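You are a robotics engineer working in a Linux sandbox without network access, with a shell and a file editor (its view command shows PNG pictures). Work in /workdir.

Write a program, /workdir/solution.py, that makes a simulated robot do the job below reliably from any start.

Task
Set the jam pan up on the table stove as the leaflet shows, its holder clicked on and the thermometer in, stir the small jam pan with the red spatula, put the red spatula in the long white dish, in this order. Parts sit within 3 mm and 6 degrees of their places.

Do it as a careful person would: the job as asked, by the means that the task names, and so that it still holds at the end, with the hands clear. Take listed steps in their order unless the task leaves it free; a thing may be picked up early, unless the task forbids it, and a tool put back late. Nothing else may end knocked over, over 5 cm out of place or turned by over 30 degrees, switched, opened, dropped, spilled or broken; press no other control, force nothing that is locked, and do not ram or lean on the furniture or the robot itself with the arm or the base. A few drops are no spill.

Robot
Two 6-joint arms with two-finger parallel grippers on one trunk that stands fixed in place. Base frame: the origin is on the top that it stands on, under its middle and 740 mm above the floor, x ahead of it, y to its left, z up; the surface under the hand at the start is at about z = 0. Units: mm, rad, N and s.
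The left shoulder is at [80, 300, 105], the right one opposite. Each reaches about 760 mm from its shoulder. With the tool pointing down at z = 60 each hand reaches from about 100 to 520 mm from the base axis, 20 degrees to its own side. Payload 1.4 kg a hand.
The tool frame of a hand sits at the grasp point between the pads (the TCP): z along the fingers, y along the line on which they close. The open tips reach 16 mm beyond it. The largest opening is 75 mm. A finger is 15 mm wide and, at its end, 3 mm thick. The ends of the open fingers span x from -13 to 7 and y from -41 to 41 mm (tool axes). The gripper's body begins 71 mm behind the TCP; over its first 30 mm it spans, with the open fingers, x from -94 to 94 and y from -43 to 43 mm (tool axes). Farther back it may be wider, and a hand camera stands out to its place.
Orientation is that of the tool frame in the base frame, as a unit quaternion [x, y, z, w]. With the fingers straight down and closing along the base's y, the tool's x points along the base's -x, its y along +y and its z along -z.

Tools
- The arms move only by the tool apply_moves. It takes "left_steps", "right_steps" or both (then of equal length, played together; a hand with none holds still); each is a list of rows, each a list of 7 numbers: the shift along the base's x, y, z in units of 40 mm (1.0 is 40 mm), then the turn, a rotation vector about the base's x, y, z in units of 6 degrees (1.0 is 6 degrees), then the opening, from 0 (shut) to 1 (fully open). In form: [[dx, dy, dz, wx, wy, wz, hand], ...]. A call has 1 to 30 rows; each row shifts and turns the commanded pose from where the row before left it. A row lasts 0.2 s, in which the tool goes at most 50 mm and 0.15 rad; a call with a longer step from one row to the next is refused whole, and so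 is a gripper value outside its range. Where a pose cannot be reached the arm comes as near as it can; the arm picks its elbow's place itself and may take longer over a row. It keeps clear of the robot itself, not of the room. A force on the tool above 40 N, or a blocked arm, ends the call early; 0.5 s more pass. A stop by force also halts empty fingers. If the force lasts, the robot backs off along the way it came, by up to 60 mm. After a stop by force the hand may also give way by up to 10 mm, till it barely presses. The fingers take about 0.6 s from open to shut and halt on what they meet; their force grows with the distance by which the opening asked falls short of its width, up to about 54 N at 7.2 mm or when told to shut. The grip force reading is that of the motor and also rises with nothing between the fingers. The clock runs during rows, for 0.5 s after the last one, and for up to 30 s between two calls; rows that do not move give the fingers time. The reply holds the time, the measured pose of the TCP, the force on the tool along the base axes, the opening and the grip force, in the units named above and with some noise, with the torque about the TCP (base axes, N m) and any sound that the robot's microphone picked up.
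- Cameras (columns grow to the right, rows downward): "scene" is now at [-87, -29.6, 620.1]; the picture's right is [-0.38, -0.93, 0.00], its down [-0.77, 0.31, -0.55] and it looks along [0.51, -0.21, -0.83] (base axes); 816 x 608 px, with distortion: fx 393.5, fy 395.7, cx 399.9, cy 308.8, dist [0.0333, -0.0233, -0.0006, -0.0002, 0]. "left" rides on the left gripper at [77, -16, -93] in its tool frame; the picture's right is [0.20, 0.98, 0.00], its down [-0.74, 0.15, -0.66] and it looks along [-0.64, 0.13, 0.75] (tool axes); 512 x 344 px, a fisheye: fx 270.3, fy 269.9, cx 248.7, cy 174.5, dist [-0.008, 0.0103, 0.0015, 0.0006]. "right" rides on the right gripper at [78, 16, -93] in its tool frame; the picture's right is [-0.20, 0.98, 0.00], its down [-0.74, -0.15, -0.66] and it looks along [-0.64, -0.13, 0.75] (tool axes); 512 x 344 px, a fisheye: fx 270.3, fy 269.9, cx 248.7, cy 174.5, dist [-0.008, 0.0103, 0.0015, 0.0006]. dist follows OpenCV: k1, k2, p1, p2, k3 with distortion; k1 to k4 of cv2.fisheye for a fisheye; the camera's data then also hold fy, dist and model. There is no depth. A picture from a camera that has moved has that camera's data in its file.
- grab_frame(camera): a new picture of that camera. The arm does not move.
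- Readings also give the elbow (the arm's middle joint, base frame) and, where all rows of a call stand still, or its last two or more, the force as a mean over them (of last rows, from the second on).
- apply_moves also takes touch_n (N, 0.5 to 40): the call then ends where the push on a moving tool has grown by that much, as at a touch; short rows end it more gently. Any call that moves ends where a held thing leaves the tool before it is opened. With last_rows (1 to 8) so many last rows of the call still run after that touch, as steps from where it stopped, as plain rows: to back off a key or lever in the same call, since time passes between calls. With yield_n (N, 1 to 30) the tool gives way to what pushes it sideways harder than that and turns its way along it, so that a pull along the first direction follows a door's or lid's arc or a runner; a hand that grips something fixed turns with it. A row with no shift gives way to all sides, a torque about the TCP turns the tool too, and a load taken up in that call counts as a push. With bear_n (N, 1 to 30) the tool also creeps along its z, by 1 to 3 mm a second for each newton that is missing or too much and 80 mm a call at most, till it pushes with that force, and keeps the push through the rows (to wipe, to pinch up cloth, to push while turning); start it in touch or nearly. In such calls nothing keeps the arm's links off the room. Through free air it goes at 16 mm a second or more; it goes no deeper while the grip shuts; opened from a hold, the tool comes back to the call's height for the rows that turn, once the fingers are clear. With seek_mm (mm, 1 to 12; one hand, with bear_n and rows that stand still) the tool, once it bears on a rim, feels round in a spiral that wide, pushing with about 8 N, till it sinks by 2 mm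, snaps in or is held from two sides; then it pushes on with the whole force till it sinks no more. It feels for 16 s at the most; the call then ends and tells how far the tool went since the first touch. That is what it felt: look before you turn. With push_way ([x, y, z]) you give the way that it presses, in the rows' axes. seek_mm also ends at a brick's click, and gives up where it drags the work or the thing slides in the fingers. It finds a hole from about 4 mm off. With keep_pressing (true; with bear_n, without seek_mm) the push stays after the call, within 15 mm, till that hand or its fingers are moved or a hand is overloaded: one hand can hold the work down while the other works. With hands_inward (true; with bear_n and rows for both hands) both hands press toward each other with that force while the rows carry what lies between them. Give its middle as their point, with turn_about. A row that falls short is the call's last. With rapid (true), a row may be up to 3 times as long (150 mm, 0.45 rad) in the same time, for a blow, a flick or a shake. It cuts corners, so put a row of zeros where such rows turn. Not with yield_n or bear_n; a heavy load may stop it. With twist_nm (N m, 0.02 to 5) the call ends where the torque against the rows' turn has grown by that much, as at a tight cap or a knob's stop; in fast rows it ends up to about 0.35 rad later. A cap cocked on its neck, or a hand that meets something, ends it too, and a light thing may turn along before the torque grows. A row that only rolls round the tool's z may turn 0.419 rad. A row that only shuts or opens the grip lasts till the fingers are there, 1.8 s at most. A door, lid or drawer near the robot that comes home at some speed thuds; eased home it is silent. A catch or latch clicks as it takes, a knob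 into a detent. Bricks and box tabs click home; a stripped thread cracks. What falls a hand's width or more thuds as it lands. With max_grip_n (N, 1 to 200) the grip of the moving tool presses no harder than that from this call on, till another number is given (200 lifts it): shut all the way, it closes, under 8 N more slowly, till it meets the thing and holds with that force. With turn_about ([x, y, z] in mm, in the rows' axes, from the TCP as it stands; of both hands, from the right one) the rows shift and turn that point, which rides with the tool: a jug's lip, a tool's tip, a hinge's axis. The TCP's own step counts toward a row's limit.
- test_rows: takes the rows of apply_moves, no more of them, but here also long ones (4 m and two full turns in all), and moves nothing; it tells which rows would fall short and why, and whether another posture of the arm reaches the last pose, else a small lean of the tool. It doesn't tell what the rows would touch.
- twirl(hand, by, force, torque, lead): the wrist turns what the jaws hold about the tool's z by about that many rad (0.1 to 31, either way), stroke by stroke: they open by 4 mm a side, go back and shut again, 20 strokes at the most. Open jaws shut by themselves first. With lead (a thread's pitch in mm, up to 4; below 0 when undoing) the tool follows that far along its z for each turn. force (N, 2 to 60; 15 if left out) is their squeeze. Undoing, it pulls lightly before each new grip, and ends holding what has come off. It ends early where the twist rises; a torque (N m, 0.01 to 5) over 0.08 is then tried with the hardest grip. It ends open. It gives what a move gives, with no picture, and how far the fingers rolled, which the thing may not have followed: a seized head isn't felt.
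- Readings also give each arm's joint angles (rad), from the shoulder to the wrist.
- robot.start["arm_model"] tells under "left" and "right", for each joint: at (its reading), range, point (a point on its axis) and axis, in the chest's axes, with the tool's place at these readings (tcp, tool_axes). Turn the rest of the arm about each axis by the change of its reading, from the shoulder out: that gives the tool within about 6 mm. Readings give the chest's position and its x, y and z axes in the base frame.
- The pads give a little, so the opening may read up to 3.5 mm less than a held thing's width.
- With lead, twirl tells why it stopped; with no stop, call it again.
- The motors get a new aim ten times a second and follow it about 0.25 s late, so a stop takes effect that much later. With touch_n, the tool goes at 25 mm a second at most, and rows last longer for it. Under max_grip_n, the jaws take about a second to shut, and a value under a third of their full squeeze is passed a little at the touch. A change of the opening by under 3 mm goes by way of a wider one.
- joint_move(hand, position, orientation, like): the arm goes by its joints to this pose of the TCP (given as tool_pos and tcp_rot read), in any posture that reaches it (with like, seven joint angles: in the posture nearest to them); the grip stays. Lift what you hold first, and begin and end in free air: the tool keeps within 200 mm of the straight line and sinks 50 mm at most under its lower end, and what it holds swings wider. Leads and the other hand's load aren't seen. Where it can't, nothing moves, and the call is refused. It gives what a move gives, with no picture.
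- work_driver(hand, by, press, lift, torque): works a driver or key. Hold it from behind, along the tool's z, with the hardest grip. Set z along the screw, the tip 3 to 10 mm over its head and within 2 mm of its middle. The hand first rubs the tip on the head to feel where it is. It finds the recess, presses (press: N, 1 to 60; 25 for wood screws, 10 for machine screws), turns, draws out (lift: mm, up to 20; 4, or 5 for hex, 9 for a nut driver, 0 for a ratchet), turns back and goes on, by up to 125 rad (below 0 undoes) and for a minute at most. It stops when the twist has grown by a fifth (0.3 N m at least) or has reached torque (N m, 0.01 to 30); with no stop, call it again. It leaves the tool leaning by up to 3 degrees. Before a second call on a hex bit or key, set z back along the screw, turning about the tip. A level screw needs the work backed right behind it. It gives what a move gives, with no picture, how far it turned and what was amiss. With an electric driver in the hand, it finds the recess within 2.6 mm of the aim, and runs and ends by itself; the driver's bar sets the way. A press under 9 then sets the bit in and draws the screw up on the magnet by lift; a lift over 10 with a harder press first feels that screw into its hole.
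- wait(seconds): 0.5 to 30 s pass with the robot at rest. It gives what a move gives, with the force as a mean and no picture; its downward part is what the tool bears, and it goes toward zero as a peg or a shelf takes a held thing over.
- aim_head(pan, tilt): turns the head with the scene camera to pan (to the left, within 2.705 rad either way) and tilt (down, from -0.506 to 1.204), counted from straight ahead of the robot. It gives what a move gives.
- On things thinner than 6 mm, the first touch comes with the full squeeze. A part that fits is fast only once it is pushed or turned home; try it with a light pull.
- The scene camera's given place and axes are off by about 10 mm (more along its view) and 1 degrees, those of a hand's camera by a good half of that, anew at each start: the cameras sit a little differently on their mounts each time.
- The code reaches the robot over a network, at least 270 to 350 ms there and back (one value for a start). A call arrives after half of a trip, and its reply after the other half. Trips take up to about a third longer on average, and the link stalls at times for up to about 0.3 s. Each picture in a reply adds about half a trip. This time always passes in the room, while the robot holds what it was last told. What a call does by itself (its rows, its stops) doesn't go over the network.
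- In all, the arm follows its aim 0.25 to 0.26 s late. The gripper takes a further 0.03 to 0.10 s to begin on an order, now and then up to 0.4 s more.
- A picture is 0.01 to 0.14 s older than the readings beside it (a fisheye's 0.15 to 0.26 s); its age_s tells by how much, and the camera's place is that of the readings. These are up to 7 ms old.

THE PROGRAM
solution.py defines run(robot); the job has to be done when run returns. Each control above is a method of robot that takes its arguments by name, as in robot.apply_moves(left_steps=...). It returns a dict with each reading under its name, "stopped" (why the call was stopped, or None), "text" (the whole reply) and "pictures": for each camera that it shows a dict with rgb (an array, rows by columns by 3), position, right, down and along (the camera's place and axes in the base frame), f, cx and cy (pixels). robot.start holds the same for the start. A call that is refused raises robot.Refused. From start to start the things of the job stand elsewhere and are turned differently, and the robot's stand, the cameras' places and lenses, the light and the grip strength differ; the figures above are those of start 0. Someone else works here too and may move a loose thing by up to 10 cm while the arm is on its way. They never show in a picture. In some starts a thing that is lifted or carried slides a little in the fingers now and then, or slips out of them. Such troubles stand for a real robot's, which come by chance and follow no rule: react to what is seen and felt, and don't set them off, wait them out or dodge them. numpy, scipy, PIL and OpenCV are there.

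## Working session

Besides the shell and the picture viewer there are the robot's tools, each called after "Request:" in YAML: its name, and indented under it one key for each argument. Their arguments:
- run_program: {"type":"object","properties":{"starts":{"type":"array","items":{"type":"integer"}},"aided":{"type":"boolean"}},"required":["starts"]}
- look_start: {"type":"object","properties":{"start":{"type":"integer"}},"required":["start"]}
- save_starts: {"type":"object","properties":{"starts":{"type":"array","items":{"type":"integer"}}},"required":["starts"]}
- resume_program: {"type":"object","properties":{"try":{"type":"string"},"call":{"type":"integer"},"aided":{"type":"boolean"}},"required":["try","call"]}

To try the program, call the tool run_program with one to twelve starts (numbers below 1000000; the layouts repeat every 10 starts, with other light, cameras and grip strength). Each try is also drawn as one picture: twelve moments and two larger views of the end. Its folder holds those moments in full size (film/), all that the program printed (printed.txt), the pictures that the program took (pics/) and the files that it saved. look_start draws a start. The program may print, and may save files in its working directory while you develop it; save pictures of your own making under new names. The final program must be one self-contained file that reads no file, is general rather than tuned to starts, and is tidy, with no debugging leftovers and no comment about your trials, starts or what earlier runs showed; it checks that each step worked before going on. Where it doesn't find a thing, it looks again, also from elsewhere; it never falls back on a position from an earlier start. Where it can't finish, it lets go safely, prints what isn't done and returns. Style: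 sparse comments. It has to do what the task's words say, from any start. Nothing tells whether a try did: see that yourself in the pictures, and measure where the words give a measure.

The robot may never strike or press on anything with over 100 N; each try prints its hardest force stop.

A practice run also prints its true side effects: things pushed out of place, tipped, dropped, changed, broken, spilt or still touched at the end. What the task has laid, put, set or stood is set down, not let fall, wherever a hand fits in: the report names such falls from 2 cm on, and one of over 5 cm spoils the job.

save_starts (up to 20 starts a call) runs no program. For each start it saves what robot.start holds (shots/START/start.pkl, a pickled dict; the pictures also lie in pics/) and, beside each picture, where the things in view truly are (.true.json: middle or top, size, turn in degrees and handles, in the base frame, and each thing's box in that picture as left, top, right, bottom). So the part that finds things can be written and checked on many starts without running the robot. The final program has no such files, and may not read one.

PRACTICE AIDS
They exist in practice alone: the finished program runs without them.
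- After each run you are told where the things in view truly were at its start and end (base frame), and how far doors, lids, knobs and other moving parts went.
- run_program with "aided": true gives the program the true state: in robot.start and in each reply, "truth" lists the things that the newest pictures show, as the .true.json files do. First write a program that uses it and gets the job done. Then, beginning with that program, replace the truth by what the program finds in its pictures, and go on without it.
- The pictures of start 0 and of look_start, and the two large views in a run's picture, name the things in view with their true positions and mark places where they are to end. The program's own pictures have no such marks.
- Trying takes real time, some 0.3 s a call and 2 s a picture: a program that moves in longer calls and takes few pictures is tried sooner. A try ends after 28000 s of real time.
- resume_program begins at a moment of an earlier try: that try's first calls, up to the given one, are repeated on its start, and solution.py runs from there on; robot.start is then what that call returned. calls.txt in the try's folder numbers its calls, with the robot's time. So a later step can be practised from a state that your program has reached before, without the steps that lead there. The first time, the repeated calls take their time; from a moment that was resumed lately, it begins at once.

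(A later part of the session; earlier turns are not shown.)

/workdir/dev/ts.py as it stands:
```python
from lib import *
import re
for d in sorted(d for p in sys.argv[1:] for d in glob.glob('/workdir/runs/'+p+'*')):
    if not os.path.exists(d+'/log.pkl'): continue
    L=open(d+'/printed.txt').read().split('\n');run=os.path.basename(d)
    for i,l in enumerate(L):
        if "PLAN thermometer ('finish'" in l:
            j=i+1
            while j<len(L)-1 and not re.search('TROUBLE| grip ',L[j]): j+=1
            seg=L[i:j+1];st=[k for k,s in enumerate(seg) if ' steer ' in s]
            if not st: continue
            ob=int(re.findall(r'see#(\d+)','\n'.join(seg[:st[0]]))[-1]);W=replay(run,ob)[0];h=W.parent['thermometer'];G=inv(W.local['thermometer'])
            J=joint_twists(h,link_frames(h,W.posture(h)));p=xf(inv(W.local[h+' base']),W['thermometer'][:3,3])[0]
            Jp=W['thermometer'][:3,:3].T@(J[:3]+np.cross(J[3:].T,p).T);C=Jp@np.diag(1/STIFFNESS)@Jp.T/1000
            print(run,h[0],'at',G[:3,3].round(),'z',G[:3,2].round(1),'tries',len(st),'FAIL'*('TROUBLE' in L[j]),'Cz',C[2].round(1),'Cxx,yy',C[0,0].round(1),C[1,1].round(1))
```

```bash
cd /workdir; cat src/p5_plan.py src/p6_move.py
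```

```text
# Planning

class Trouble(Exception):
    """Something did not go as planned."""


class Lost(Trouble):
    """A thing has to be looked for anew."""

    def __init__(self, name, why="is not where it was"):
        super().__init__(f"the {name} {why}")
        self.name = name


def block(x0, x1, y0, y1, z0, z1):
    def distance(P):
        d = np.maximum([x0, y0, z0] - P, P - [x1, y1, z1])
        return norm(d.clip(0), axis=-1) + np.minimum(d.max(-1), 0)
    return distance


def tube(r0, r1, z0, z1):
    section = block(r0 or -r1, r1, -999, 999, z0, z1)
    return lambda P: section(np.stack([np.hypot(P[..., 0], P[..., 1]), 0 * P[..., 1], P[..., 2]], -1))


def around(count, solid):
    return [lambda P, R=R: solid(P @ R) for R in rot(np.outer(circle(count), UP))]


SOLIDS = {
    "stove": [block(-121, 121, -121, 121, 0, PLATE), block(59, 86, -132, -120, 16, 42), tube(0, 10, 0, 65),
              block(-3, 3, -28, -22, 0, 72)],
    "crown": [tube(0, 28, 0, 16)], "lid": [tube(0, 27, 0, 16)],
    "support": [tube(81, 88, 0, 8), *around(4, block(36, 87, -3, 3, 29, 35)), *around(4, block(81, 87, -3, 3, 0, 43))],
    "pan": [tube(73, 77, 0, 75), tube(0, 75, 0, 40), *around(2, block(75, 110, -33, 33, 63, 72)),
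            block(-16, 16, 76, 82, 53, 74)],
    "holder": [block(-18, 18, -14, 2, 0, 28), block(-9, 9, 2, 14, 2, 32)],
    "thermometer": [block(-14, 14, -5, 5, 0, 205)],
    "spatula": [block(-26, 26, -3, 3, 0, 75), block(-9, 9, -4, 4, 75, 250)],
    "dish": [block(-145, 145, -45, 45, 0, DISH_FLOOR), *around(2, block(-145, 145, 41, 45, 0, 15)),
             *around(2, block(138, 145, -45, 45, 0, 15))]}

# What the things are propped up on where they lie at first.
PROPS = {"lid": [tube(0, 11, -2, 4)], "holder": [block(-21, 21, 4, 8, -14, 15)],
         "thermometer": [block(-24, 24, 6, 17, z - 2, z + 2) for z in (32, 153)],
         "spatula": [block(-24, 24, 6, 17, z - 2, z + 2) for z in (40, 185)]}


def gap_to(name, P):
    return np.min([solid(P) for solid in SOLIDS[name]], 0)


Grip = namedtuple("Grip", "grasps costs widths final opening force weight")
Places = namedtuple("Places", "poses costs sweep slant", defaults=[0.55])
BACK_OFF = shift(z=-45)
FEET = np.array([(60, 300, 40, 60), (60, -300, 40, 60)])
Pinch = namedtuple("Pinch", "spots tilts depths width aside final", defaults=[0, True])


def make_grip(name, force, weight, *kinds):
    """Tool poses on a thing. Each kind has spots (y along the closing line, z toward the upright hand),
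    tilts in degrees, depths of the fingertips below the spot, the width between the fingers, how far aside they go,
    and whether it serves for fitting the thing or only for turning it over."""
    grasps, costs, widths, final = map(np.array, zip(*[
        (spot @ turn(UP, flip) @ shift(kind.aside) @ turn(Y_AXIS, PI - tilt) @ shift(depth / 7, 0, depth - 15),
         1.5 * np.sin(tilt) ** 2 + 2 * (depth != kind.depths[0]) + rank, kind.width, kind.final)
        for rank, kind in enumerate(Pinch(*kind) for kind in kinds)
        for spot, flip, tilt, depth in product(kind.spots, circle(2), np.radians(kind.tilts), kind.depths)]))
    palm = xf_balls(grasps, np.r_[palm_balls("left"), palm_balls("right")])
    free = (gap_to(name, palm[..., :3]) - palm[..., 3]).min(1) > 4
    return Grip(grasps[free], costs[free], widths[free], final[free], min(widths.max() + 20, 75), force, weight)


ACROSS, FLAT = turn(UP, PI / 2), turn(Y_AXIS, PI / 2)
GRIPS = {name: make_grip(name, *rest) for name, *rest in (
    ("crown", 30, 2.4, (turn(UP, np.radians(range(30, 151, 15))) @ shift(z=10), [-15, 0, 15, 28], [6], 57.6)),
    ("lid", 25, 0.9, (turn(UP, circle(12)[:6]) @ shift(z=12), [0, 14, 26], [3.5], 52.8)),
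    ("support", 200, 2.6, (turn(UP, circle(4)) @ shift(54, 0, 32), [-15, 0, 15, 30], [13], 5.8)),
    ("pan", 200, 6.2, (turn(UP, np.radians([-38, 38, *range(135, 226, 15)])) @ shift(0, 76, 62) @ turn(X_AXIS, -2 * DEG),
                     [0, 10, 20, 30], [15], 3.1)),
    ("holder", 200, 0, ([shift(0, -5.5, 24) @ ACROSS], range(-20, 51, 10), [4], 35.8),
     ([shift(z=25)], [10, 20, 30], [3], 27.7, -8),
     ([shift(0, -6, 14) @ ACROSS], range(0, 360, 15), [2], 35.8, 0, False),
     (shift([-14, 14], -7, 14) @ turn(X_AXIS, PI / 2), range(-100, 101, 20), [4], 27.8, 0, False)),
    ("thermometer", 25, 0.5, (shift(z=[75, 120, 187]) @ ACROSS @ FLAT, range(0, 360, 10), [10, 3], 28.7),
     (shift(z=[120, 160, 187]) @ FLAT, range(0, 360, 10), [14], 10)),
    ("spatula", 200, 0.4, (shift(z=[130, 230]) @ ACROSS @ FLAT, range(0, 360, 15), [10, 3], 19.6),
     (shift(z=[130, 230]) @ FLAT, range(0, 360, 15), [14], 8.6)))}


def lifted(*heights):
    return shift(z=np.array(heights, float))


class Planner:
    """Knows what is in the way, and chooses grasps, routes and lookouts."""

    def __init__(self, world):
        self.world, self.first, self.meetings, self.variety = world, {}, {}, 0.0
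        self.failures = {name: np.zeros(len(grip.grasps)) for name, grip in GRIPS.items()}
        self.unknown = np.ones(TABLE.shape[:2], np.uint8)
        self.height, self.room = np.full(TABLE.shape[:2], 115.0), [tube(0, 45, 0, 900)]

    def cells(self, P):
        return np.clip((P[:, :2] - TABLE[0, 0]) / GRAIN, 0, np.array(TABLE.shape[:2]) - 1).astype(np.int32)

    def footprint(self, name):
        return cv2.convexHull(self.cells(xf(self.world[name], MESH[name].skin))[:, ::-1].copy())

    def map_room(self):
        """Takes all that lies away from the job's things for clutter, and what lies beyond them for walls."""
        world, spots = self.world, []
        for name in world.things():
            spots += [xf(T, MESH[name].skin) for T in (world[name], self.first.setdefault(name, world[name]))]
            if not world.holder_of(name):
                cv2.fillConvexPoly(self.unknown, self.footprint(name), 0)
        spots, dish = np.concatenate(spots), np.full(3, np.inf)
        self.unknown[TABLE[..., 0] < spots[:, 0].min() + 30] = 0
        self.height = np.clip(1.6 * (GRAIN * cv2.distanceTransform(self.unknown, cv2.DIST_L2, 3) - 25), BOARD, 115)
        if "dish" in world.local:
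            dish = world.middle("dish")
            cv2.fillConvexPoly(self.height, self.footprint("dish"), 0)
        for name in world.fallen:
            floor = min(xf(world[name], MESH[name].skin)[:, 2].min() - 3, BOARD)
            cv2.polylines(self.height, [self.footprint(name)], True, floor, 30)
        low, high, far = min(spots[:, 1].min(), -270) - 140, max(spots[:, 1].max(), 270) + 140, spots[:, 0].max()
        self.room[1:] = [lambda P: -block(-165 - 25 * self.variety, far + 100, low, high, -999, 660)(P),
                         lambda P: np.maximum(0.8 * (far - 80 - P[:, 0]) + 0.6 * P[:, 2], 155 - np.abs(P[:, 1] - dish[1]))]

    def clearance(self, balls, without=()):
        """How far sets of balls stay from the room and from the things."""
        P = balls[..., :3].reshape(-1, 3)
        gap = np.min([P[:, 2] - self.height[tuple(self.cells(P).T)]] + [solid(P) for solid in self.room], 0)
        bodies = [(name, self.world[name], SOLIDS[name]) for name in set(self.world.things()) - set(without)]
        for name, T, solids in bodies + [(name, T, PROPS.get(name, [])) for name, T in self.first.items()]:
            near = np.flatnonzero(norm(P - xf(T, MESH[name].middle), axis=1) < MESH[name].radius + 90)
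            if len(near):
                Q = xf(inv(T), P[near])
                gap[near] = np.min([gap[near]] + [solid(Q) for solid in solids], 0)
        return (gap.reshape(balls.shape[:-1]) - balls[..., 3] * 1.15).min(-1)

    def carried(self, hand):
        """Balls in the tool's frame that cover its fingers and what they hold."""
        world = self.world
        skins = [xf(inv(world[hand]) @ world[name], MESH[name].skin) for name in world.riders(hand)]
        return np.concatenate([finger_balls(world.opening[hand])] + [dots(skin) for skin in skins])

    def freedom(self, hand, other_postures=()):
        """A function that tells how far postures keep an arm and its load from everything else."""
        world, other, carried = self.world, OTHER[hand], self.carried(hand)
        neighbour = np.concatenate(world.balls(other, np.array([world.posture(other), *other_postures]), self.carried(other)))

        def gaps(q):
            balls = world.balls(hand, q, carried)
            return np.min([self.clearance(balls[:, 3:], world.riders(hand)), ball_gap(balls, neighbour) - 22,
                           ball_gap(balls[:, 13:], balls[:, :8]) - 8, ball_gap(balls[:, 13:], FEET)], 0)
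        return gaps

    def within_limits(self, hand, q):
        offset = self.world.values[hand + " joints"]
        return np.clip(q, Q_LOW + offset + 0.04, Q_HIGH + offset - 0.04)

    def route(self, hand, goal):
        """Postures between which an arm can go straight to a goal; a pan stays level."""
        world, start, gaps = self.world, self.world.posture(hand), self.freedom(hand)
        level = world.local["pan"] if "pan" in world.riders(hand) else None
        ends = np.array([start, goal])
        end_gaps, end_spots = gaps(ends), world.tool(hand, ends)[:, :3, 3]

        def risk(q):
            T = world.tool(hand, q)
            wanted = np.minimum(end_gaps - 2 + 0.25 * norm(T[:, None, :3, 3] - end_spots, axis=2), 25).min(1)
            short = wanted - gaps(q)
            if level is not None:
                short = np.maximum(short, 3 * (np.arccos((T @ level)[:, 2, 2].clip(-1, 1)) / DEG - 7))
            return np.where(short > np.maximum(0.7 * wanted, 3), np.inf, short.clip(0) / 30)

        for count in (0, 40, 150, 400):
            T = world.tool(hand, start + RANDOM.random((count + 1, 1)) * (goal - start))
            offsets = RANDOM.normal(size=(count + 1, 3)) * count ** 0.5 * [6, 6, 4] + [-20, 0, 50]
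            if level is None:
                vias = world.reach(hand, pose(p=offsets) @ T)[0] + RANDOM.normal(size=(count + 1, 6)) * count / 1500
            else:
                T = T @ level
                T = pose(p=T[:, :3, 3] + offsets) @ turn(UP, heading(T) + RANDOM.normal(0, 0.2, count + 1))
                vias = world.reach(hand, T @ inv(level))[0]
            vias = self.within_limits(hand, vias)
            nodes = np.r_[ends, vias[np.isfinite(risk(vias))][:count]]
            lengths = norm((nodes[:, None] - nodes) * [1, 1, 1, 0.6, 0.5, 0.4], axis=2) + 0.05
            costs, checked = lengths.copy(), set()
            for _ in range(20 + count):
                totals, before = dijkstra(costs, indices=1, return_predecessors=True)
                if totals[0] > lengths[0, 1] + 0.02 + count / 30:
                    break
                path = [0]
                while path[-1] != 1:
                    path.append(before[path[-1]])
                legs = set(zip(path, path[1:])) - checked
                if not legs:
                    return nodes[path[1:]]
                for i, j in legs:
                    costs[i, j] = costs[j, i] = lengths[i, j] + risk(
                        np.linspace(nodes[i], nodes[j], int(lengths[i, j] / 0.03) + 2)[1:-1]).sum()
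                    checked |= {(i, j), (j, i)}
        raise Trouble(f"the {hand} arm finds no free way")

    def refuge(self, hand, other_postures=()):
        """A folded posture well clear of the things and of the other arm's coming postures."""
        q = self.within_limits(hand, np.radians(RANDOM.normal([-15, -25, 95, 70, 90, 0], [35, 18, 18, 15, 15, 20], (250, 6))))
        gaps = self.freedom(hand, other_postures)(q)
        return q[np.argmin(norm(q - self.world.posture(hand), axis=1) - gaps.clip(None, 45) / 5)]

    def lookout(self, hand, point, across, least, room, other_postures):
        """A free posture from which the hand's camera sees a point, looking square to the direction across."""
        world, other, count = self.world, OTHER[hand], 60000
        u, v = RANDOM.uniform(-1.5, 1.5, (2, count))
        rays = unit(RANDOM.normal([0, 0, -0.9], [1, 1, 0.4], (count, 3)))
        eyes = point - least * RANDOM.uniform(1.1, 1.8, (count, 1)) * rays
        right = unit(np.cross(rays, RANDOM.normal(size=(count, 3))))
        cameras = pose(np.stack([right, np.cross(rays, right), rays], -1) @ rot(np.c_[0.17 * v - 0.28, 0.5 * u, 0 * u]), eyes)
        q, margin = world.reach(hand, cameras @ inv(world.local[hand + " camera"]))
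        costs = (norm(eyes - point, axis=1) / 100 + 0.3 * norm(q - world.posture(hand), axis=1)
                 + 4 * (unit(rays * [1, 1, 0]) @ across) ** 2 + 5 * (rays[:, 2] + 0.6) ** 2
                 + u * u + v * v + 8 * np.hypot(u, v).clip(1))
        best = np.flatnonzero((margin > 0.12) & (np.abs(q[:, 0]) < 1.8) & (np.hypot(u, v) < 1.6))
        best = best[np.argsort(costs[best])]
        gaps, later_gaps = self.freedom(hand), self.freedom(hand, other_postures)
        screen = world.balls(other, world.posture(other))
        for k in np.array_split(best, len(best) // 30 + 1):
            sight = dots(np.linspace(point - 60 * rays[k], eyes[k], 12, axis=1))
            clear = np.minimum(ball_gap(sight, screen) - 15, self.clearance(sight, [*world.riders(other), "thermometer"]))
            free = (gaps(q[k]) > room) & (later_gaps(q[k]) > -12) & (clear > 5)
            if free.any():
                return q[k[free.argmax()]]
        return self.refuge(hand, other_postures)

    def grasp_costs(self, hand, name, places, grasps):
        """How awkward it is to take or leave a thing at each place with each grasp."""
        world = self.world
        tools = (places.poses[:, None] @ grasps)[:, :, None]
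        q, margin = world.reach(hand, np.concatenate([tools @ BACK_OFF, places.sweep @ tools], 2))
        margin = margin.min(2)
        costs, widths = np.full(margin.shape, np.inf), GRIPS[name].widths[:len(grasps)]
        usable = (margin > 0.02 - 0.02 * self.variety) & (np.abs(tools[:, :, 0, 2, 1]) <= places.slant)
        shoulder = np.array([(80, -300 * SIDE[hand], z, 85) for z in (40, 130)])
        for width in set(widths):
            ok = usable & (widths == width)
            balls = world.balls(hand, q[ok], finger_balls(min(width + 20, 75)))[:, :, 3:]
            gap = 1.5 * self.variety + np.min([self.clearance(balls, [name, *world.riders(name)]).min(1),
                                               ball_gap(balls[:, 0, 10:25], balls[:, 0, :5]) - 8,
                                               ball_gap(balls[:, 1], shoulder)], 0)
            costs[ok] = np.where(gap > -1, 0.12 / margin[ok].clip(0.015) + 5 / (gap.clip(-1) + 2), np.inf)
        return costs + np.reshape(places.costs, (-1, 1))

    def table_stops(self, name):
        """Free places on the boards at which a thing can be set down for a new grasp."""
        if name in LONG:
            return Places(np.zeros((0, 4, 4)), 0, lifted(0))
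        pan, support, crown = (self.first[other][:3, 3] for other in ("pan", "support", "crown"))
        spots = np.array([pan, 0.75 * pan + 0.25 * support, 0.45 * pan + 0.55 * support, crown]) * [1, 1, 0]
        poses = np.array([pose(p=spot + BOARD * UP) @ spin @ rest
                          for spot, spin, rest in product(spots, turn(UP, circle(24)), rests(name)[:3])])
        skins = xf_balls(shift(z=15) @ poses, dots(MESH[name].skin))
        return Places(poses[self.clearance(skins, [name]) > 12], 5, lifted(0, 40))

    def handovers(self, name):
        """The cost of passing a thing between each left and each right grasp, and where to do it."""
        if name not in self.meetings:
            count, grip = 400, GRIPS[name]
            poses = pose(Rotation.from_quat(RANDOM.normal(size=(count, 4))).as_matrix(),
                         RANDOM.uniform([220, -130, 180], [450, 130, 400], (count, 3))) @ pose(p=-MESH[name].middle)
            places = Places(poses[self.clearance(xf_balls(poses, dots(MESH[name].skin)), [name]) > 40], 2, lifted(0), 1)
            left, right = (np.float32(self.grasp_costs(hand, name, places, grip.grasps)) for hand in SIDE)
            bodies = [xf_balls(grip.grasps, np.r_[palm_balls(hand), finger_balls(grip.opening)[::3]]) for hand in SIDE]
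            gap = np.array([ball_gap(body, bodies[1]) for body in bodies[0]])
            best = np.array([(column[:, None] + right).argmin(0) for column in left.T])
            costs = np.take_along_axis(left.T, best, 1) + np.take_along_axis(right, best, 0)
            self.meetings[name] = np.where(gap > 25, costs + 40 / gap.clip(25), np.inf), places.poses[best]
        return self.meetings[name]

    def plan(self, name, goal, afterwards=None):
        """The next step that brings a thing to a goal: its kind, the hand, the index of its grasp or place, and the place."""
        world, grip, holder = self.world, GRIPS[name], self.world.holder_of(name)
        grasps, entry, steps = {hand: grip.grasps.copy() for hand in SIDE}, {}, {}
        held = norm((grip.grasps - inv(world.local[name])) * [1, 1, 1, 0.02], axis=(1, 2)).argmin()
        choice = grip.costs + 2 * self.failures[name] + self.variety * RANDOM.random(len(grip.costs))
        for rider in world.riders(name):
            body = xf_balls(inv(world[rider]) @ world[name] @ grip.grasps, np.r_[palm_balls("left"), finger_balls(grip.opening)])
            choice[(gap_to(rider, body[..., :3]) - body[..., 3]).min(1) < 10] = np.inf
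        for hand in SIDE:
            entry[hand] = np.full(len(grip.grasps), np.inf)
            if hand == holder:
                entry[hand][held], grasps[hand][held] = 0, inv(world.local[name])
            elif not holder:
                way = norm(world.reach(hand, world[name] @ grip.grasps @ BACK_OFF)[0] - world.posture(hand), axis=1)
                here = Places(world[name][None], 0, lifted(0, 30))
                entry[hand] = self.grasp_costs(hand, name, here, grip.grasps)[0] + choice + way.clip(0, 0.5)
            steps[hand] = {"finish": np.where(grip.final, self.grasp_costs(hand, name, goal, grasps[hand]), np.inf)}
            if afterwards:
                steps[hand]["finish"] += self.grasp_costs(hand, name, afterwards, grasps[hand]).min(0).clip(0, 15)

        def remaining(hand):
            return np.min([costs.min(0, initial=np.inf) for costs in steps[hand].values()], 0)

        if min((entry[hand] + remaining(hand)).min() for hand in SIDE) > 8:
            stops = self.table_stops(name)
            at_stop = {hand: self.grasp_costs(hand, name, stops, grasps[hand]) for hand in SIDE}
            for _ in range(4):
                onward = {hand: remaining(hand) + choice for hand in SIDE}
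                from_stop = np.min([(at_stop[hand] + onward[hand]).min(1) for hand in SIDE], 0)
                for hand in SIDE:
                    steps[hand]["rest"] = at_stop[hand] + from_stop[:, None]
                    if name in LONG:
                        passing = self.handovers(name)[0]
                        steps[hand]["pass"] = (passing.T if hand == "left" else passing) + onward[OTHER[hand]][:, None]
        hand = min(SIDE, key=lambda hand: (entry[hand] + remaining(hand)).min())
        totals = entry[hand] + remaining(hand)
        if np.isinf(totals.min()):
            raise Lost(name, "cannot be brought to its place with any grasp")
        if not holder:
            return "take", hand, totals.argmin(), None
        kind = min(steps[hand], key=lambda kind: steps[hand][kind][:, held].min(initial=np.inf))
        k = steps[hand][kind][:, held].argmin()
        if kind == "pass":
            return kind, hand, k, self.handovers(name)[1][(held, k) if hand == "left" else (k, held)]
        return kind, hand, k, (stops if kind == "rest" else goal).poses[k]


# Moving

FRICTION, FRICTION_PER_LOAD = np.radians([[0.48, 0.45, 0.52, 0.72, 0.82, 0.82], [0, 0.08, 0.08, 0.2, 0, 0]])
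STIFFNESS = np.array([80, 75, 100, 9, 10, 10])
# This change of posture hardly moves the tool, so the least noise in the aim shows in it.
STRETCH = np.radians([0, 1, -2, 1, 0, 0])
EMPTY = 1.5
LEAST_STEP = np.radians([0.03, 0.04, 0.04, 0.06, 0.08, 0.15])


class Arm:
    """One arm. Its joints are soft and sticky, so each is led by learnt shares of offset, friction and load."""

    def __init__(self, robot, world, hand):
        self.robot, self.world, self.hand = robot, world, hand
        self.aim, self.jaws = fk(hand, world.q[hand]), 75.0
        self.lead = np.tile([0.0, 1, 1], (6, 1))
        self.doubt = np.diag(6 * [0.3 * DEG, 0.3, 0.3]) ** 2
        self.bearing = 0.0

    def play(self, aims, **options):
        """Sends a row of aims; tells whether the arm took them all."""
        rows = []
        for T in aims:
            step = np.r_[(T - self.aim)[:3, 3] / 40, six(T @ inv(self.aim))[3:] / (6 * DEG)]
            parts = int(max(norm(step[:3]) / 1.24, norm(step[3:]) / 1.42)) + 1
            rows += [(step / parts).tolist() + [float(self.jaws / 75)]] * parts
            self.aim = T
        for first in range(0, len(rows), 30):
            try:
                reply = self.robot.apply_moves(**{self.hand + "_steps": rows[first:first + 30]}, **options)
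            except self.robot.Refused:
                self.reset_aim()
                return False
            self.world.read(reply)
            if reply["stopped"]:
                self.adopt_pose()
                raise Trouble(f"the {self.hand} arm {reply['stopped']}")
            if "out of reach" in reply["text"]:
                self.reset_aim()
                return False
            if "leant on" in reply["text"] and not options:
                self.reset_aim()
                raise Trouble(f"the {self.hand} arm touches something")
        return True

    def reset_aim(self):
        T = fk(self.hand, self.world.q[self.hand])
        with suppress(self.robot.Refused):
            self.world.read(self.robot.joint_move(hand=self.hand, position=T[:3, 3].tolist(),
                                                  orientation=Rotation.from_matrix(T[:3, :3]).as_quat().tolist()))
        self.adopt_pose()

    def adopt_pose(self):
        self.aim = fk(self.hand, self.world.q[self.hand])
        self.doubt += np.diag(6 * [DEG, 0, 0]) ** 2

    def resistance(self, q, way):
        """For each joint: a unit offset, and the angles lost to friction and to the force on the hand's load."""
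        world, riders = self.world, self.world.riders(self.hand)
        at = xf(world.local[riders[0]], MESH[riders[0]].middle)[0] if riders else np.zeros(3)
        load = torques(self.hand, q, [(6, self.bearing, at)])
        friction = FRICTION + FRICTION_PER_LOAD * np.abs(load + torques(self.hand, q, LINK_WEIGHTS))
        return np.c_[np.ones(6), friction * way, -load / STIFFNESS]

    def follow(self, path, pace=1.0, free=True):
        """Goes through postures and comes to rest on the last; free tells that nothing is touched."""
        world, hand = self.world, self.hand
        path = np.vstack([world.posture(hand), path])
        path = np.concatenate(np.linspace(path[:-1], path[1:], 5, axis=1))
        steps = np.diff(fk(hand, path), axis=0)
        effort = np.r_[0, np.max([norm(steps[:, :3, 3], axis=1) / 44, norm(steps[:, :3, :3], axis=(1, 2)) / 0.19,
                                  np.abs(np.diff(path, axis=0)).max(1) / 0.2], 0).cumsum()] / pace
        calls = int(effort[-1] / 22) + 1
        count = int(effort[-1] / calls + min(effort[-1], 2)) + 1
        speeds = np.minimum(np.arange(1, count + 1), np.arange(count, 0, -1)).clip(0, 3)
        for call in range(calls):
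            at = (call + speeds.cumsum() / speeds.sum()) * effort[-1] / calls
            self.drive(np.array([np.interp(at, effort, column) for column in path.T]).T, free)

    def drive(self, postures, free):
        world, hand = self.world, self.hand
        before, at, way, aims = world.q[hand], world.posture(hand), np.zeros(6), []
        for q in postures:
            going = np.abs(q - at) > LEAST_STEP
            way[going], at[going] = np.sign(q - at)[going], q[going]
            motors = at - world.bend(hand, at - world.bend(hand, at)) + BACKLASH * way
            motors = np.where(way == 0, before, motors)
            terms = self.resistance(q, way)
            aims.append(motors + np.sum(self.lead * terms, 1))
        aims = np.clip(aims + aims[-1:], Q_LOW + 0.005, Q_HIGH - 0.005)
        arrived = self.play(fk(hand, aims))
        if not arrived and np.abs(motors - world.q[hand]).max() > 0.15:
            raise Trouble(f"the {hand} arm falls short of its aim")
        if world.riders(hand) and world.opening[hand] < EMPTY:
            raise Trouble(f"the {hand} hand has lost its load")
        if free and arrived:
            self.learn(motors - world.q[hand], terms, np.abs(motors - before).max())

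    def learn(self, shortfall, terms, distance):
        self.doubt += np.diag(6 * [DEG, 1, 0.3]) ** 2 * (0.03 ** 2 + 0.12 ** 2 * min(distance / 0.4, 1))
        moved = terms[:, 1] != 0
        H = (np.eye(6)[:, :, None] * terms).reshape(6, 18)[moved]
        q = self.world.q[self.hand]
        waver = STRETCH[moved] * 0.4 / max(norm((fk(self.hand, q + STRETCH) - fk(self.hand, q))[:3, 3]), 1.5)
        noise = np.eye(len(H)) * (0.07 * DEG) ** 2 + np.outer(waver, waver)
        gain = self.doubt @ H.T @ np.linalg.inv(H @ self.doubt @ H.T + noise)
        self.lead += (gain @ shortfall[moved].clip(-2 * DEG, 2 * DEG)).reshape(6, 3)
        self.lead[:, 1:] = self.lead[:, 1:].clip(0.4, 2.5)
        self.doubt -= gain @ H @ self.doubt

    def held_back(self, T):
        """Whether something pushes the tool away from a pose."""
        offset = (self.world[self.hand] - T)[:3, 3]
        return norm(offset) > 4 and (self.world.force[self.hand] + self.bearing * UP) @ unit(offset) > 12

    def nudge(self, T):
        """Makes a small correction, with a run-up that sets the sticking joints sliding."""
        self.drive(self.world.reach(self.hand, T)[0] - np.outer([0.8, 0.8, 0.8, 0.4, 0], STRETCH), True)

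    def glide(self, T, pace=0.4, free=True):
        """Goes to a true tool pose in a straight line."""
        here = self.world[self.hand]
        path, margin = self.world.reach(self.hand, here @ twist(np.linspace(0, six(inv(here) @ T), 7)[1:]))
        if margin.min() < -0.2:
            raise Trouble(f"the {self.hand} arm does not reach")
        self.follow(path, pace, free)

    def grip(self, opening, force=200):
        self.jaws = opening
        self.play(4 * [self.aim], max_grip_n=force)
```

```bash
cd /workdir; cat dev/w.sh dev/s.sh; dev/w.sh 029_start142 290 345 "" 200 | head -90
```

```text
#!/bin/bash
awk -v a=$2 -v b=$3 '$1>=a && $1<=b' /workdir/runs/$1/printed.txt | grep -E "${4:-.}" | sed 's/  */ /g; s/\[ /[/g; s/\.\([] ]\)/\1/g; s/ stove.*//; s/np.int64//; s/^\([0-9]*\) [0-9]* /\1 /; s/ op 75.0//' | cut -c1-${5:-130}
#!/bin/bash
# s.sh run-prefix : condensed logs
for d in /workdir/runs/$1*; do echo "== $(basename $d)"; grep -E "${2:-SEATED|TROUBLE|FOUND|TEXT|Error|Stopped|Done|END|line [0-9]}" $d/printed.txt | grep -v "heard: snap\|None hardest" | sed "s/.*out of reach.*/out of reach/; s/(right hand): the held thing.*/SLIP/; s/(left hand): the held thing.*/SLIP/; s/ Not done.*//" | sed 's/  */ /g; s/\[ /[/g; s/\.\([] ]\)/\1/g; s/\.0\([],]\)/\1/g; s/np.int64//; s/SEATED //; s/^\([0-9]*\) [0-9]* /\1 /' | uniq | cut -c1-170; done
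290 see#118 left holde 1.13/0.88 d0.3 therm 0.48/0.83 d0.4
291 see#119 right holde -- therm 0.60/0.51 d0.1
291 steer 8 calls [1.5 -0.3 -0.2 0 -0.3 -0 ]
292 go r 6 [305 -328 334] off [4.9 -1.5 11.3] F [1 2 6] op 11.2
293 see#120 left holde 1.05/0.85 d0.3 therm 0.50/0.75 d2.9
294 see#121 right holde -- therm 0.57/0.50 d0.2
295 go r 3 [304 -328 346] off [-0.1 -0 -0.9] F [-1 0 -5] op 11.2
296 go r 3 [294 -324 347] off [-0.4 -0.7 -0.3] F [-1 -2 -5] op 11.2
297 see#122 left holde 1.09/0.81 d0.4 therm 0.54/0.83 d1.5
298 see#123 right holde -- therm 0.59/0.51 d0.2
299 go r 5 [294 -323 348] off [-0.3 0.5 1 ] F [-0 0 -4] op 11.2
300 see#124 left holde 1.14/0.83 d0.3 therm 0.50/0.83 d0.4
301 see#125 right holde -- therm 0.62/0.50 d0.2
301 steer 6 calls [0.3 -0.6 0.9 0.1 -0.2 0.1]
302 go r 6 [298 -324 334] off [3.8 -0.5 10.4] F [1 2 6] op 11.2
303 see#126 left holde 0.94/0.81 d0.2 therm 0.53/0.74 d3.8
304 see#127 right holde -- therm 0.62/0.49 d0.7
305 go r 3 [299 -324 347] off [0.3 -0.1 -0.7] F [-2 1 -4] op 11.2
306 go r 2 [299 -324 347] off [0.4 -0.6 -0.1] F [-1 -0 -5] op 11.2
307 go r 5 [299 -322 346] off [-0.3 1.3 -1.1] F [-1 1 -5] op 11.2
308 go r 5 [298 -324 346] off [-0.7 -0.7 -1.5] F [-1 0 -5] op 11.2
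309 see#128 left holde 1.05/0.83 d0.3 therm 0.47/0.83 d1.0
310 see#129 right holde -- therm 0.60/0.49 d0.2
311 go r 5 [299 -323 347] off [-0.2 -0.1 -0.5] F [-0 -2 -5] op 11.2
312 see#130 left holde 1.07/0.85 d0.5 therm 0.48/0.83 d0.8
313 see#131 right holde -- therm 0.62/0.48 d0.2
313 steer 8 calls [-0.4 -0.3 -0.3 -0.1 -0.5 0.3]
314 go r 6 [299 -323 323] off [-0.4 0.1 -0.5] F [0 1 4] op 11.2
315 see#132 left holde 0.77/0.73 d0.2 therm 0.68/0.68 d1.0
316 see#133 right holde -- therm 0.63/0.49 d0.3
317 go r 10 [301 -322 257] off [2 0.9 0.3] F [1 0 3] op 11.2
318 see#134 left holde -- therm --
319 see#135 right holde 1.23/0.45 d2.4 therm 0.88/0.47 d1.8
320 grip right (31.2,) 31.2 0.0
321 go r 5 [266 -315 285] off [0.9 1 2.1] F [0 -3 -4] op 31.2
322 see#136 left therm -- holde --
323 see#137 right therm -- holde 1.53/0.42 d0.8
324 see#138 scene therm -- holde 0.98/0.50 d0.1
324 TROUBLE the thermometer is not where it was
325 go l 8 [302 -163 201] off [-1.4 1.5 0.8] F [-5 5 -3]
326 go r 9 [255 -246 222] off [3 0.8 0.5] F [0 -2 2] op 74.6
330 go l 16 [364 -118 172] off [-0 -2.6 1.9] F [-5 2 -2]
331 go l 16 [484 -110 213] off [2.7 -1.3 3.7] F [-6 3 -2]
332 go r 16 [210 -513 199] off [-0.5 -0.5 2.2] F [1 4 -2] op 74.6
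335 see#144 scene
335 see#144 left
335 see#144 right
335 see#144 scene
335 see#144 left
335 see#144 right
335 FOUND
335 FOUND? [312 -261 41] tilt 1 TRUE [310.0, -268.0, 36.0] 170.0 0 [0.0, 71.0] cpu 10
336 go r 21 [288 -380 408] off [0 -2.5 -1 ] F [-1 -1 -2] op 74.6
337 see#145 right therm -- holde 0.68/0.56 d1.2
338 go r 14 [269 -371 382] off [0.1 0.3 -1.4] F [-1 0 -4] op 74.6
339 go r 14 [288 -395 434] off [0.1 0.6 0.4] F [-1 -1 -5] op 74.6
340 see#146 right therm -- holde 1.24/0.70 d2.0
341 go l 7 [326 -136 345] off [-1.5 0.6 3 ] F [4 -4 3]
342 see#147 left therm -- holde 1.53/0.35 d3.2
343 see#148 scene therm -- holde 1.04/0.49 d0.2
344 go l 19 [241 -150 132] off [0.2 0.7 0.9] F [1 0 2]
345 go r 12 [248 -404 144] off [1.9 -0.2 2.2] F [2 -2 1] op 74.6
```

```bash
cd /workdir/dev; ./w.sh 029_start142 255 291 "" 200 | head -60; cat tb.py; python tb.py 029_start142 280 322 2>&1 | tail -30; python ts.py 029
```

```text
255 go r 4 [320 57 332] off [-0.1 -1.4 1.4] F [1 -1 1] op 31.7
256 see#104 right therm 1.03/0.62 d0.4
256 steer 2 calls [1.1 -0.5 2.1 -0.2 0.2 0.2]
257 go r 4 [330 77 318] off [-0.1 -0.3 0.9] F [1 -0 3] op 31.7
258 go r 5 [330 77 314] off [-0.4 -0.3 -2.6] F [-3 -3 -5] op 31.7
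259 go r 5 [330 77 317] off [-0.4 -0.2 0.3] F [-3 -2 -4] op 31.7
260 see#105 right therm 0.92/0.59 d0.5
260 steer 4 calls [-0.1 0.1 0.8 0 0.1 -0 ]
261 grip right (0, 25) 11.4 24.4
262 grip left (47.5,) 47.5 0.0
263 go l 6 [273 170 279] off [-1.1 -0.9 1.9] F [0 -2 -3] op 47.5
264 see#106 right therm 1.06/0.50 d2.0
264 PLAN thermometer ('finish', 'right', (1))
265 go l 8 [226 272 332] off [0.8 0.1 0.4] F [-1 -2 -4] op 47.5
266 go r 12 [296 -327 361] off [-3.4 -0.2 -0 ] F [1 1 -3] op 11.4
267 see#107 scene therm 1.08/0.66 d1.5 holde 0.98/0.90 d0.1
268 go l 20 [279 -247 258] off [1.1 -0.5 -0.9] F [2 -1 3]
269 see#108 left therm 0.95/0.88 d3.4 holde 1.54/0.94 d1.8
270 see#109 right therm 0.61/0.51 d0.7 holde --
271 go l 16 [251 -207 260] off [1.3 -0 -3.7] F [-1 0 -4]
272 go l 16 [223 -243 237] off [1.7 -0.7 1.8] F [0 -1 3]
273 see#110 left therm 0.52/0.83 d1.0 holde 1.32/0.91 d0.7
274 see#111 right therm 0.60/0.51 d0.1 holde --
275 go r 4 [296 -326 345] off [-0.7 -1.3 -1.7] F [1 -2 4] op 11.2
276 go r 5 [296 -324 345] off [-0.3 1.3 -1.2] F [-1 -1 -5] op 11.2
277 go r 5 [297 -325 346] off [0.5 0.7 -0.6] F [-0 1 -6] op 11.2
278 see#112 left holde 1.27/0.83 d0.8 therm 0.56/0.83 d0.8
279 see#113 right holde -- therm 0.61/0.51 d0.2
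279 steer 5 calls [-0.5 -1 -0.6 -0 -0.1 0.1]
280 go r 6 [303 -325 335] off [6.6 0.2 12.2] F [-0 0 6] op 11.2
281 see#114 left holde 1.12/0.85 d0.3 therm 0.58/0.77 d3.6
282 see#115 right holde -- therm 0.62/0.50 d0.5
283 go r 3 [305 -326 346] off [1.3 -0.1 -0.6] F [-1 0 -5] op 11.2
284 go r 2 [301 -325 346] off [0.8 1.8 -0.6] F [-1 2 -4] op 11.2
285 go r 5 [301 -327 346] off [0.5 -0.5 -1.1] F [-1 -0 -5] op 11.2
286 see#116 left holde 1.09/0.86 d0.4 therm 0.58/0.83 d1.5
287 see#117 right holde -- therm 0.62/0.51 d0.1
288 go r 5 [300 -328 347] off [-0.2 -0.8 0.1] F [-1 2 -5] op 11.2
289 go r 5 [301 -327 348] off [0.8 0.1 1 ] F [0 2 -5] op 11.2
290 see#118 left holde 1.13/0.88 d0.3 therm 0.48/0.83 d0.4
291 see#119 right holde -- therm 0.60/0.51 d0.1
291 steer 8 calls [1.5 -0.3 -0.2 0 -0.3 -0 ]
from lib import *
run=sys.argv[1];L=getlog(run);n='thermometer'
for i in range(int(sys.argv[2]),int(sys.argv[3])):
    W,sh,o=replay(run,i);T0={m:W.relative(sh.camera,m)[0] for m in (n,'holder')};s=W.observe(sh,o.get('names'))
    t={t['name']:t for t in o['truth']};a,b=t['sugar thermometer'],t['thermometer holder']
    R=W['holder'][:3,:3];d=np.array(a['centre'])-b['centre'];d[2]=np.mean(a['foot_top_z'])-np.mean(b['foot_top_z'])
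    print(i,o['n'],o['cam'][0],'bel mid',((W.middle(n)-W.middle('holder'))@R).round(1),'true',(d@R).round(1),a['tilt'],round(wrap(2*(a['yaw']-b['yaw'])*DEG)/2/DEG),'tip',(xf(inv(W['holder']),W[n][:3,3])[0]+[0,6.35,-28.1]).round(1),'eye',xf(inv(W['holder']),sh.T[:3,3])[0].round(),*['%s %.2f'%(m[:3],merit(m,s[m])) for m in s])
292 591 r bel mid [ -3.  -12.8  31. ] true [-21.9 -60.1 -21.5] 63 80 tip [ -3.6  -9.5 -83.3] eye [ 52. 203. 133.] dis 1.32 sto 1.22 hol 1.03 spa 1.30 pan 0.82
293 594 s bel mid [ -3.  -12.8  31. ] true [-22.  -60.1 -21.5] 63 80 tip [ -3.6  -9.5 -83.3] eye [ 415. -236.  472.] sto 1.55 dis 1.35 pan 0.80 sup 0.80 hol 1.08 spa 1.18
294 595 l bel mid [ -3.  -12.8  31. ] true [-22.  -60.1 -21.6] 63 80 tip [ -3.6  -9.5 -83.3] eye [ 205. -563.  219.]
295 596 r bel mid [ -3.  -12.8  31. ] true [-22.  -60.1 -21.5] 63 80 tip [ -3.7  -9.5 -83.3] eye [-177.  108.   70.] spa 1.08
296 599 s bel mid [ -3.  -12.8  31. ] true [-22.  -60.1 -21.6] 63 80 tip [ -3.6  -9.5 -83.3] eye [ 416. -236.  471.] sto 1.49 pan 0.78 sup 0.77 hol 0.93 dis 1.18 spa 1.01
297 600 l bel mid [ -3.  -12.8  31. ] true [-22.  -60.1 -21.6] 63 80 tip [ -3.6  -9.5 -83.3] eye [ 117. -328.   47.]
298 601 r bel mid [ -3.  -12.8  31. ] true [-21.9 -60.1 -21.5] 63 80 tip [ -3.6  -9.5 -83.4] eye [ 136. -118.  121.] pan 1.01 hol 1.40 sto 1.41 dis 1.15 sup 0.71
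299 604 s bel mid [ -3.  -12.8  31. ] true [-22.  -60.1 -21.5] 63 80 tip [ -3.6  -9.5 -83.3] eye [ 416. -236.  471.] sto 1.44 dis 1.29 pan 0.74 sup 0.73 hol 0.61
300 605 l bel mid [ -3.  -12.9  31.1] true [-22.  -60.1 -21.6] 63 80 tip [ -3.7  -9.6 -83.2] eye [ 255. -205.   60.] sto 1.33 sup 0.88 pan 0.74 hol 0.96 spa 0.69
301 606 r bel mid [ -3.  -12.8  31. ] true [-22.  -60.1 -21.5] 63 80 tip [ -3.7  -9.6 -83.3] eye [184. 102.  35.] sto 1.45 dis 1.17 hol 1.16 pan 0.82 spa 0.87 sup 0.79
302 609 s bel mid [ -3.  -12.8  31. ] true [-22.  -60.1 -21.5] 63 80 tip [ -3.6  -9.5 -83.3] eye [ 415. -236.  471.] sto 1.55 dis 1.26 pan 0.79 spa 1.09 sup 0.81 hol 1.11
303 610 l bel mid [ -3.  -12.8  31. ] true [-22.  -60.1 -21.6] 63 80 tip [ -3.6  -9.5 -83.3] eye [  46. -473.   99.] dis 0.71
304 611 r bel mid [ -3.  -12.8  31. ] true [-22.  -60.1 -21.5] 63 80 tip [ -3.6  -9.5 -83.3] eye [ 38. 450.  70.] dis 1.19 spa 0.89 sto 1.40
305 614 s bel mid [ -3.  -12.8  31. ] true [-22.  -60.1 -21.6] 63 80 tip [ -3.6  -9.5 -83.3] eye [ 415. -236.  472.] dis 1.28 sto 1.49 spa 1.31 pan 0.77 hol 1.01
306 615 l bel mid [ -3.  -12.9  31. ] true [-21.9 -60.1 -21.7] 63 80 tip [ -3.6  -9.6 -83.3] eye [256. -79.  41.] sto 1.66 dis 0.87 pan 0.73 spa 0.85 sup 0.78
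307 616 r bel mid [ -3.  -12.8  31. ] true [-21.9 -60.1 -21.6] 63 80 tip [ -3.6  -9.5 -83.3] eye [220. 114.  45.] sto 1.47 spa 0.97 pan 1.18 sup 0.86 hol 1.10 dis 1.08 cro 0.48
308 619 s bel mid [ -3.  -12.8  31. ] true [-22.  -60.1 -21.5] 63 80 tip [ -3.6  -9.5 -83.3] eye [ 415. -236.  471.] sto 1.54 dis 1.42 pan 0.79 sup 0.80 hol 1.07 spa 0.79
309 620 l bel mid [ -3.  -12.8  31. ] true [-22.  -60.1 -21.6] 63 80 tip [ -3.6  -9.5 -83.3] eye [  54. -508.  128.]
310 621 r bel mid [ -3.  -12.8  31. ] true [-22.  -60.1 -21.5] 63 80 tip [ -3.7  -9.5 -83.3] eye [-216.  122.   43.] spa 1.09
311 624 s bel mid [ -3.  -12.8  31. ] true [-22.  -60.1 -21.6] 63 80 tip [ -3.6  -9.5 -83.3] eye [ 415. -236.  472.] sto 1.57 dis 1.26 pan 0.80 spa 1.28 sup 0.81 hol 1.01
312 625 l bel mid [ -3.  -12.8  31. ] true [-22.  -60.1 -21.6] 63 80 tip [ -3.6  -9.5 -83.3] eye [  72. -574.   84.]
313 626 r bel mid [ -3.  -12.8  31. ] true [-22.  -60.1 -21.5] 63 80 tip [ -3.7  -9.5 -83.3] eye [ -6. 101.  97.] spa 1.14 dis 1.25
314 629 s bel mid [ -3.  -12.8  31. ] true [-22.  -60.1 -21.5] 63 80 tip [ -3.6  -9.5 -83.3] eye [ 415. -236.  471.] sto 1.56 pan 0.79 sup 0.80 hol 1.05 dis 0.99
315 630 l bel mid [ -3.  -12.8  31. ] true [-22.  -60.1 -21.6] 63 80 tip [ -3.6  -9.5 -83.3] eye [ -49. -444.   42.]
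316 631 r bel mid [ -2.9 -12.9  31.1] true [-22.1 -60.  -21.7] 63 80 tip [ -3.6  -9.6 -83.2] eye [-209.   27.  117.] dis 1.53 sto 1.57 hol 1.29 spa 1.08 pan 0.70 sup 0.58
317 635 s bel mid [ -2.9 -12.8  31. ] true [-22.  -60.1 -21.6] 63 80 tip [ -3.6  -9.5 -83.3] eye [ 416. -236.  471.] sto 1.53 pan 0.85 sup 0.79 hol 0.95
318 636 l bel mid [ -3.  -12.8  31. ] true [-22.  -60.1 -21.6] 63 80 tip [ -3.6  -9.5 -83.3] eye [ 130. -445.   72.]
319 637 r bel mid [ -3.  -12.8  31. ] true [-22.  -60.1 -21.6] 63 80 tip [ -3.6  -9.5 -83.3] eye [ 114. -163.   38.] pan 1.01
320 641 s bel mid [ -3.  -12.8  31. ] true [-22.  -60.1 -21.5] 63 80 tip [ -3.6  -9.5 -83.3] eye [ 416. -236.  471.] sto 1.52 pan 0.77 dis 1.32 hol 1.05 sup 0.77
321 642 l bel mid [ -3.  -12.8  31. ] true [-22.  -60.1 -21.5] 63 80 tip [ -3.6  -9.5 -83.3] eye [ 138. -459.    8.] sto 1.32 sup 0.84 dis 0.88
029_start140 l at [  3.   0. 180.] z [-1.  -0.   0.2] tries 1  Cz [-4.8 -1.2 13.3] Cxx,yy 3.8 11.2
029_start142 r at [ -4.   0. 160.] z [ 0.8 -0.  -0.6] tries 4  Cz [6.3 0.4 4.3] Cxx,yy 13.8 10.8
029_start145 l at [ -0.   0. 159.] z [ 0.9  0.  -0.3] tries 1  Cz [4.1 2.9 5.2] Cxx,yy 5.3 14.1
029_start147 l at [  2.   0. 120.] z [1. 0. 0.] tries 1  Cz [ 3.6  1.6 13. ] Cxx,yy 3.2 10.7
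029_start149 r at [  1.  -3. 189.] z [ 0.   0.8 -0.5] tries 1  Cz [-1.7  6.9  6.2] Cxx,yy 14.1 13.5
```

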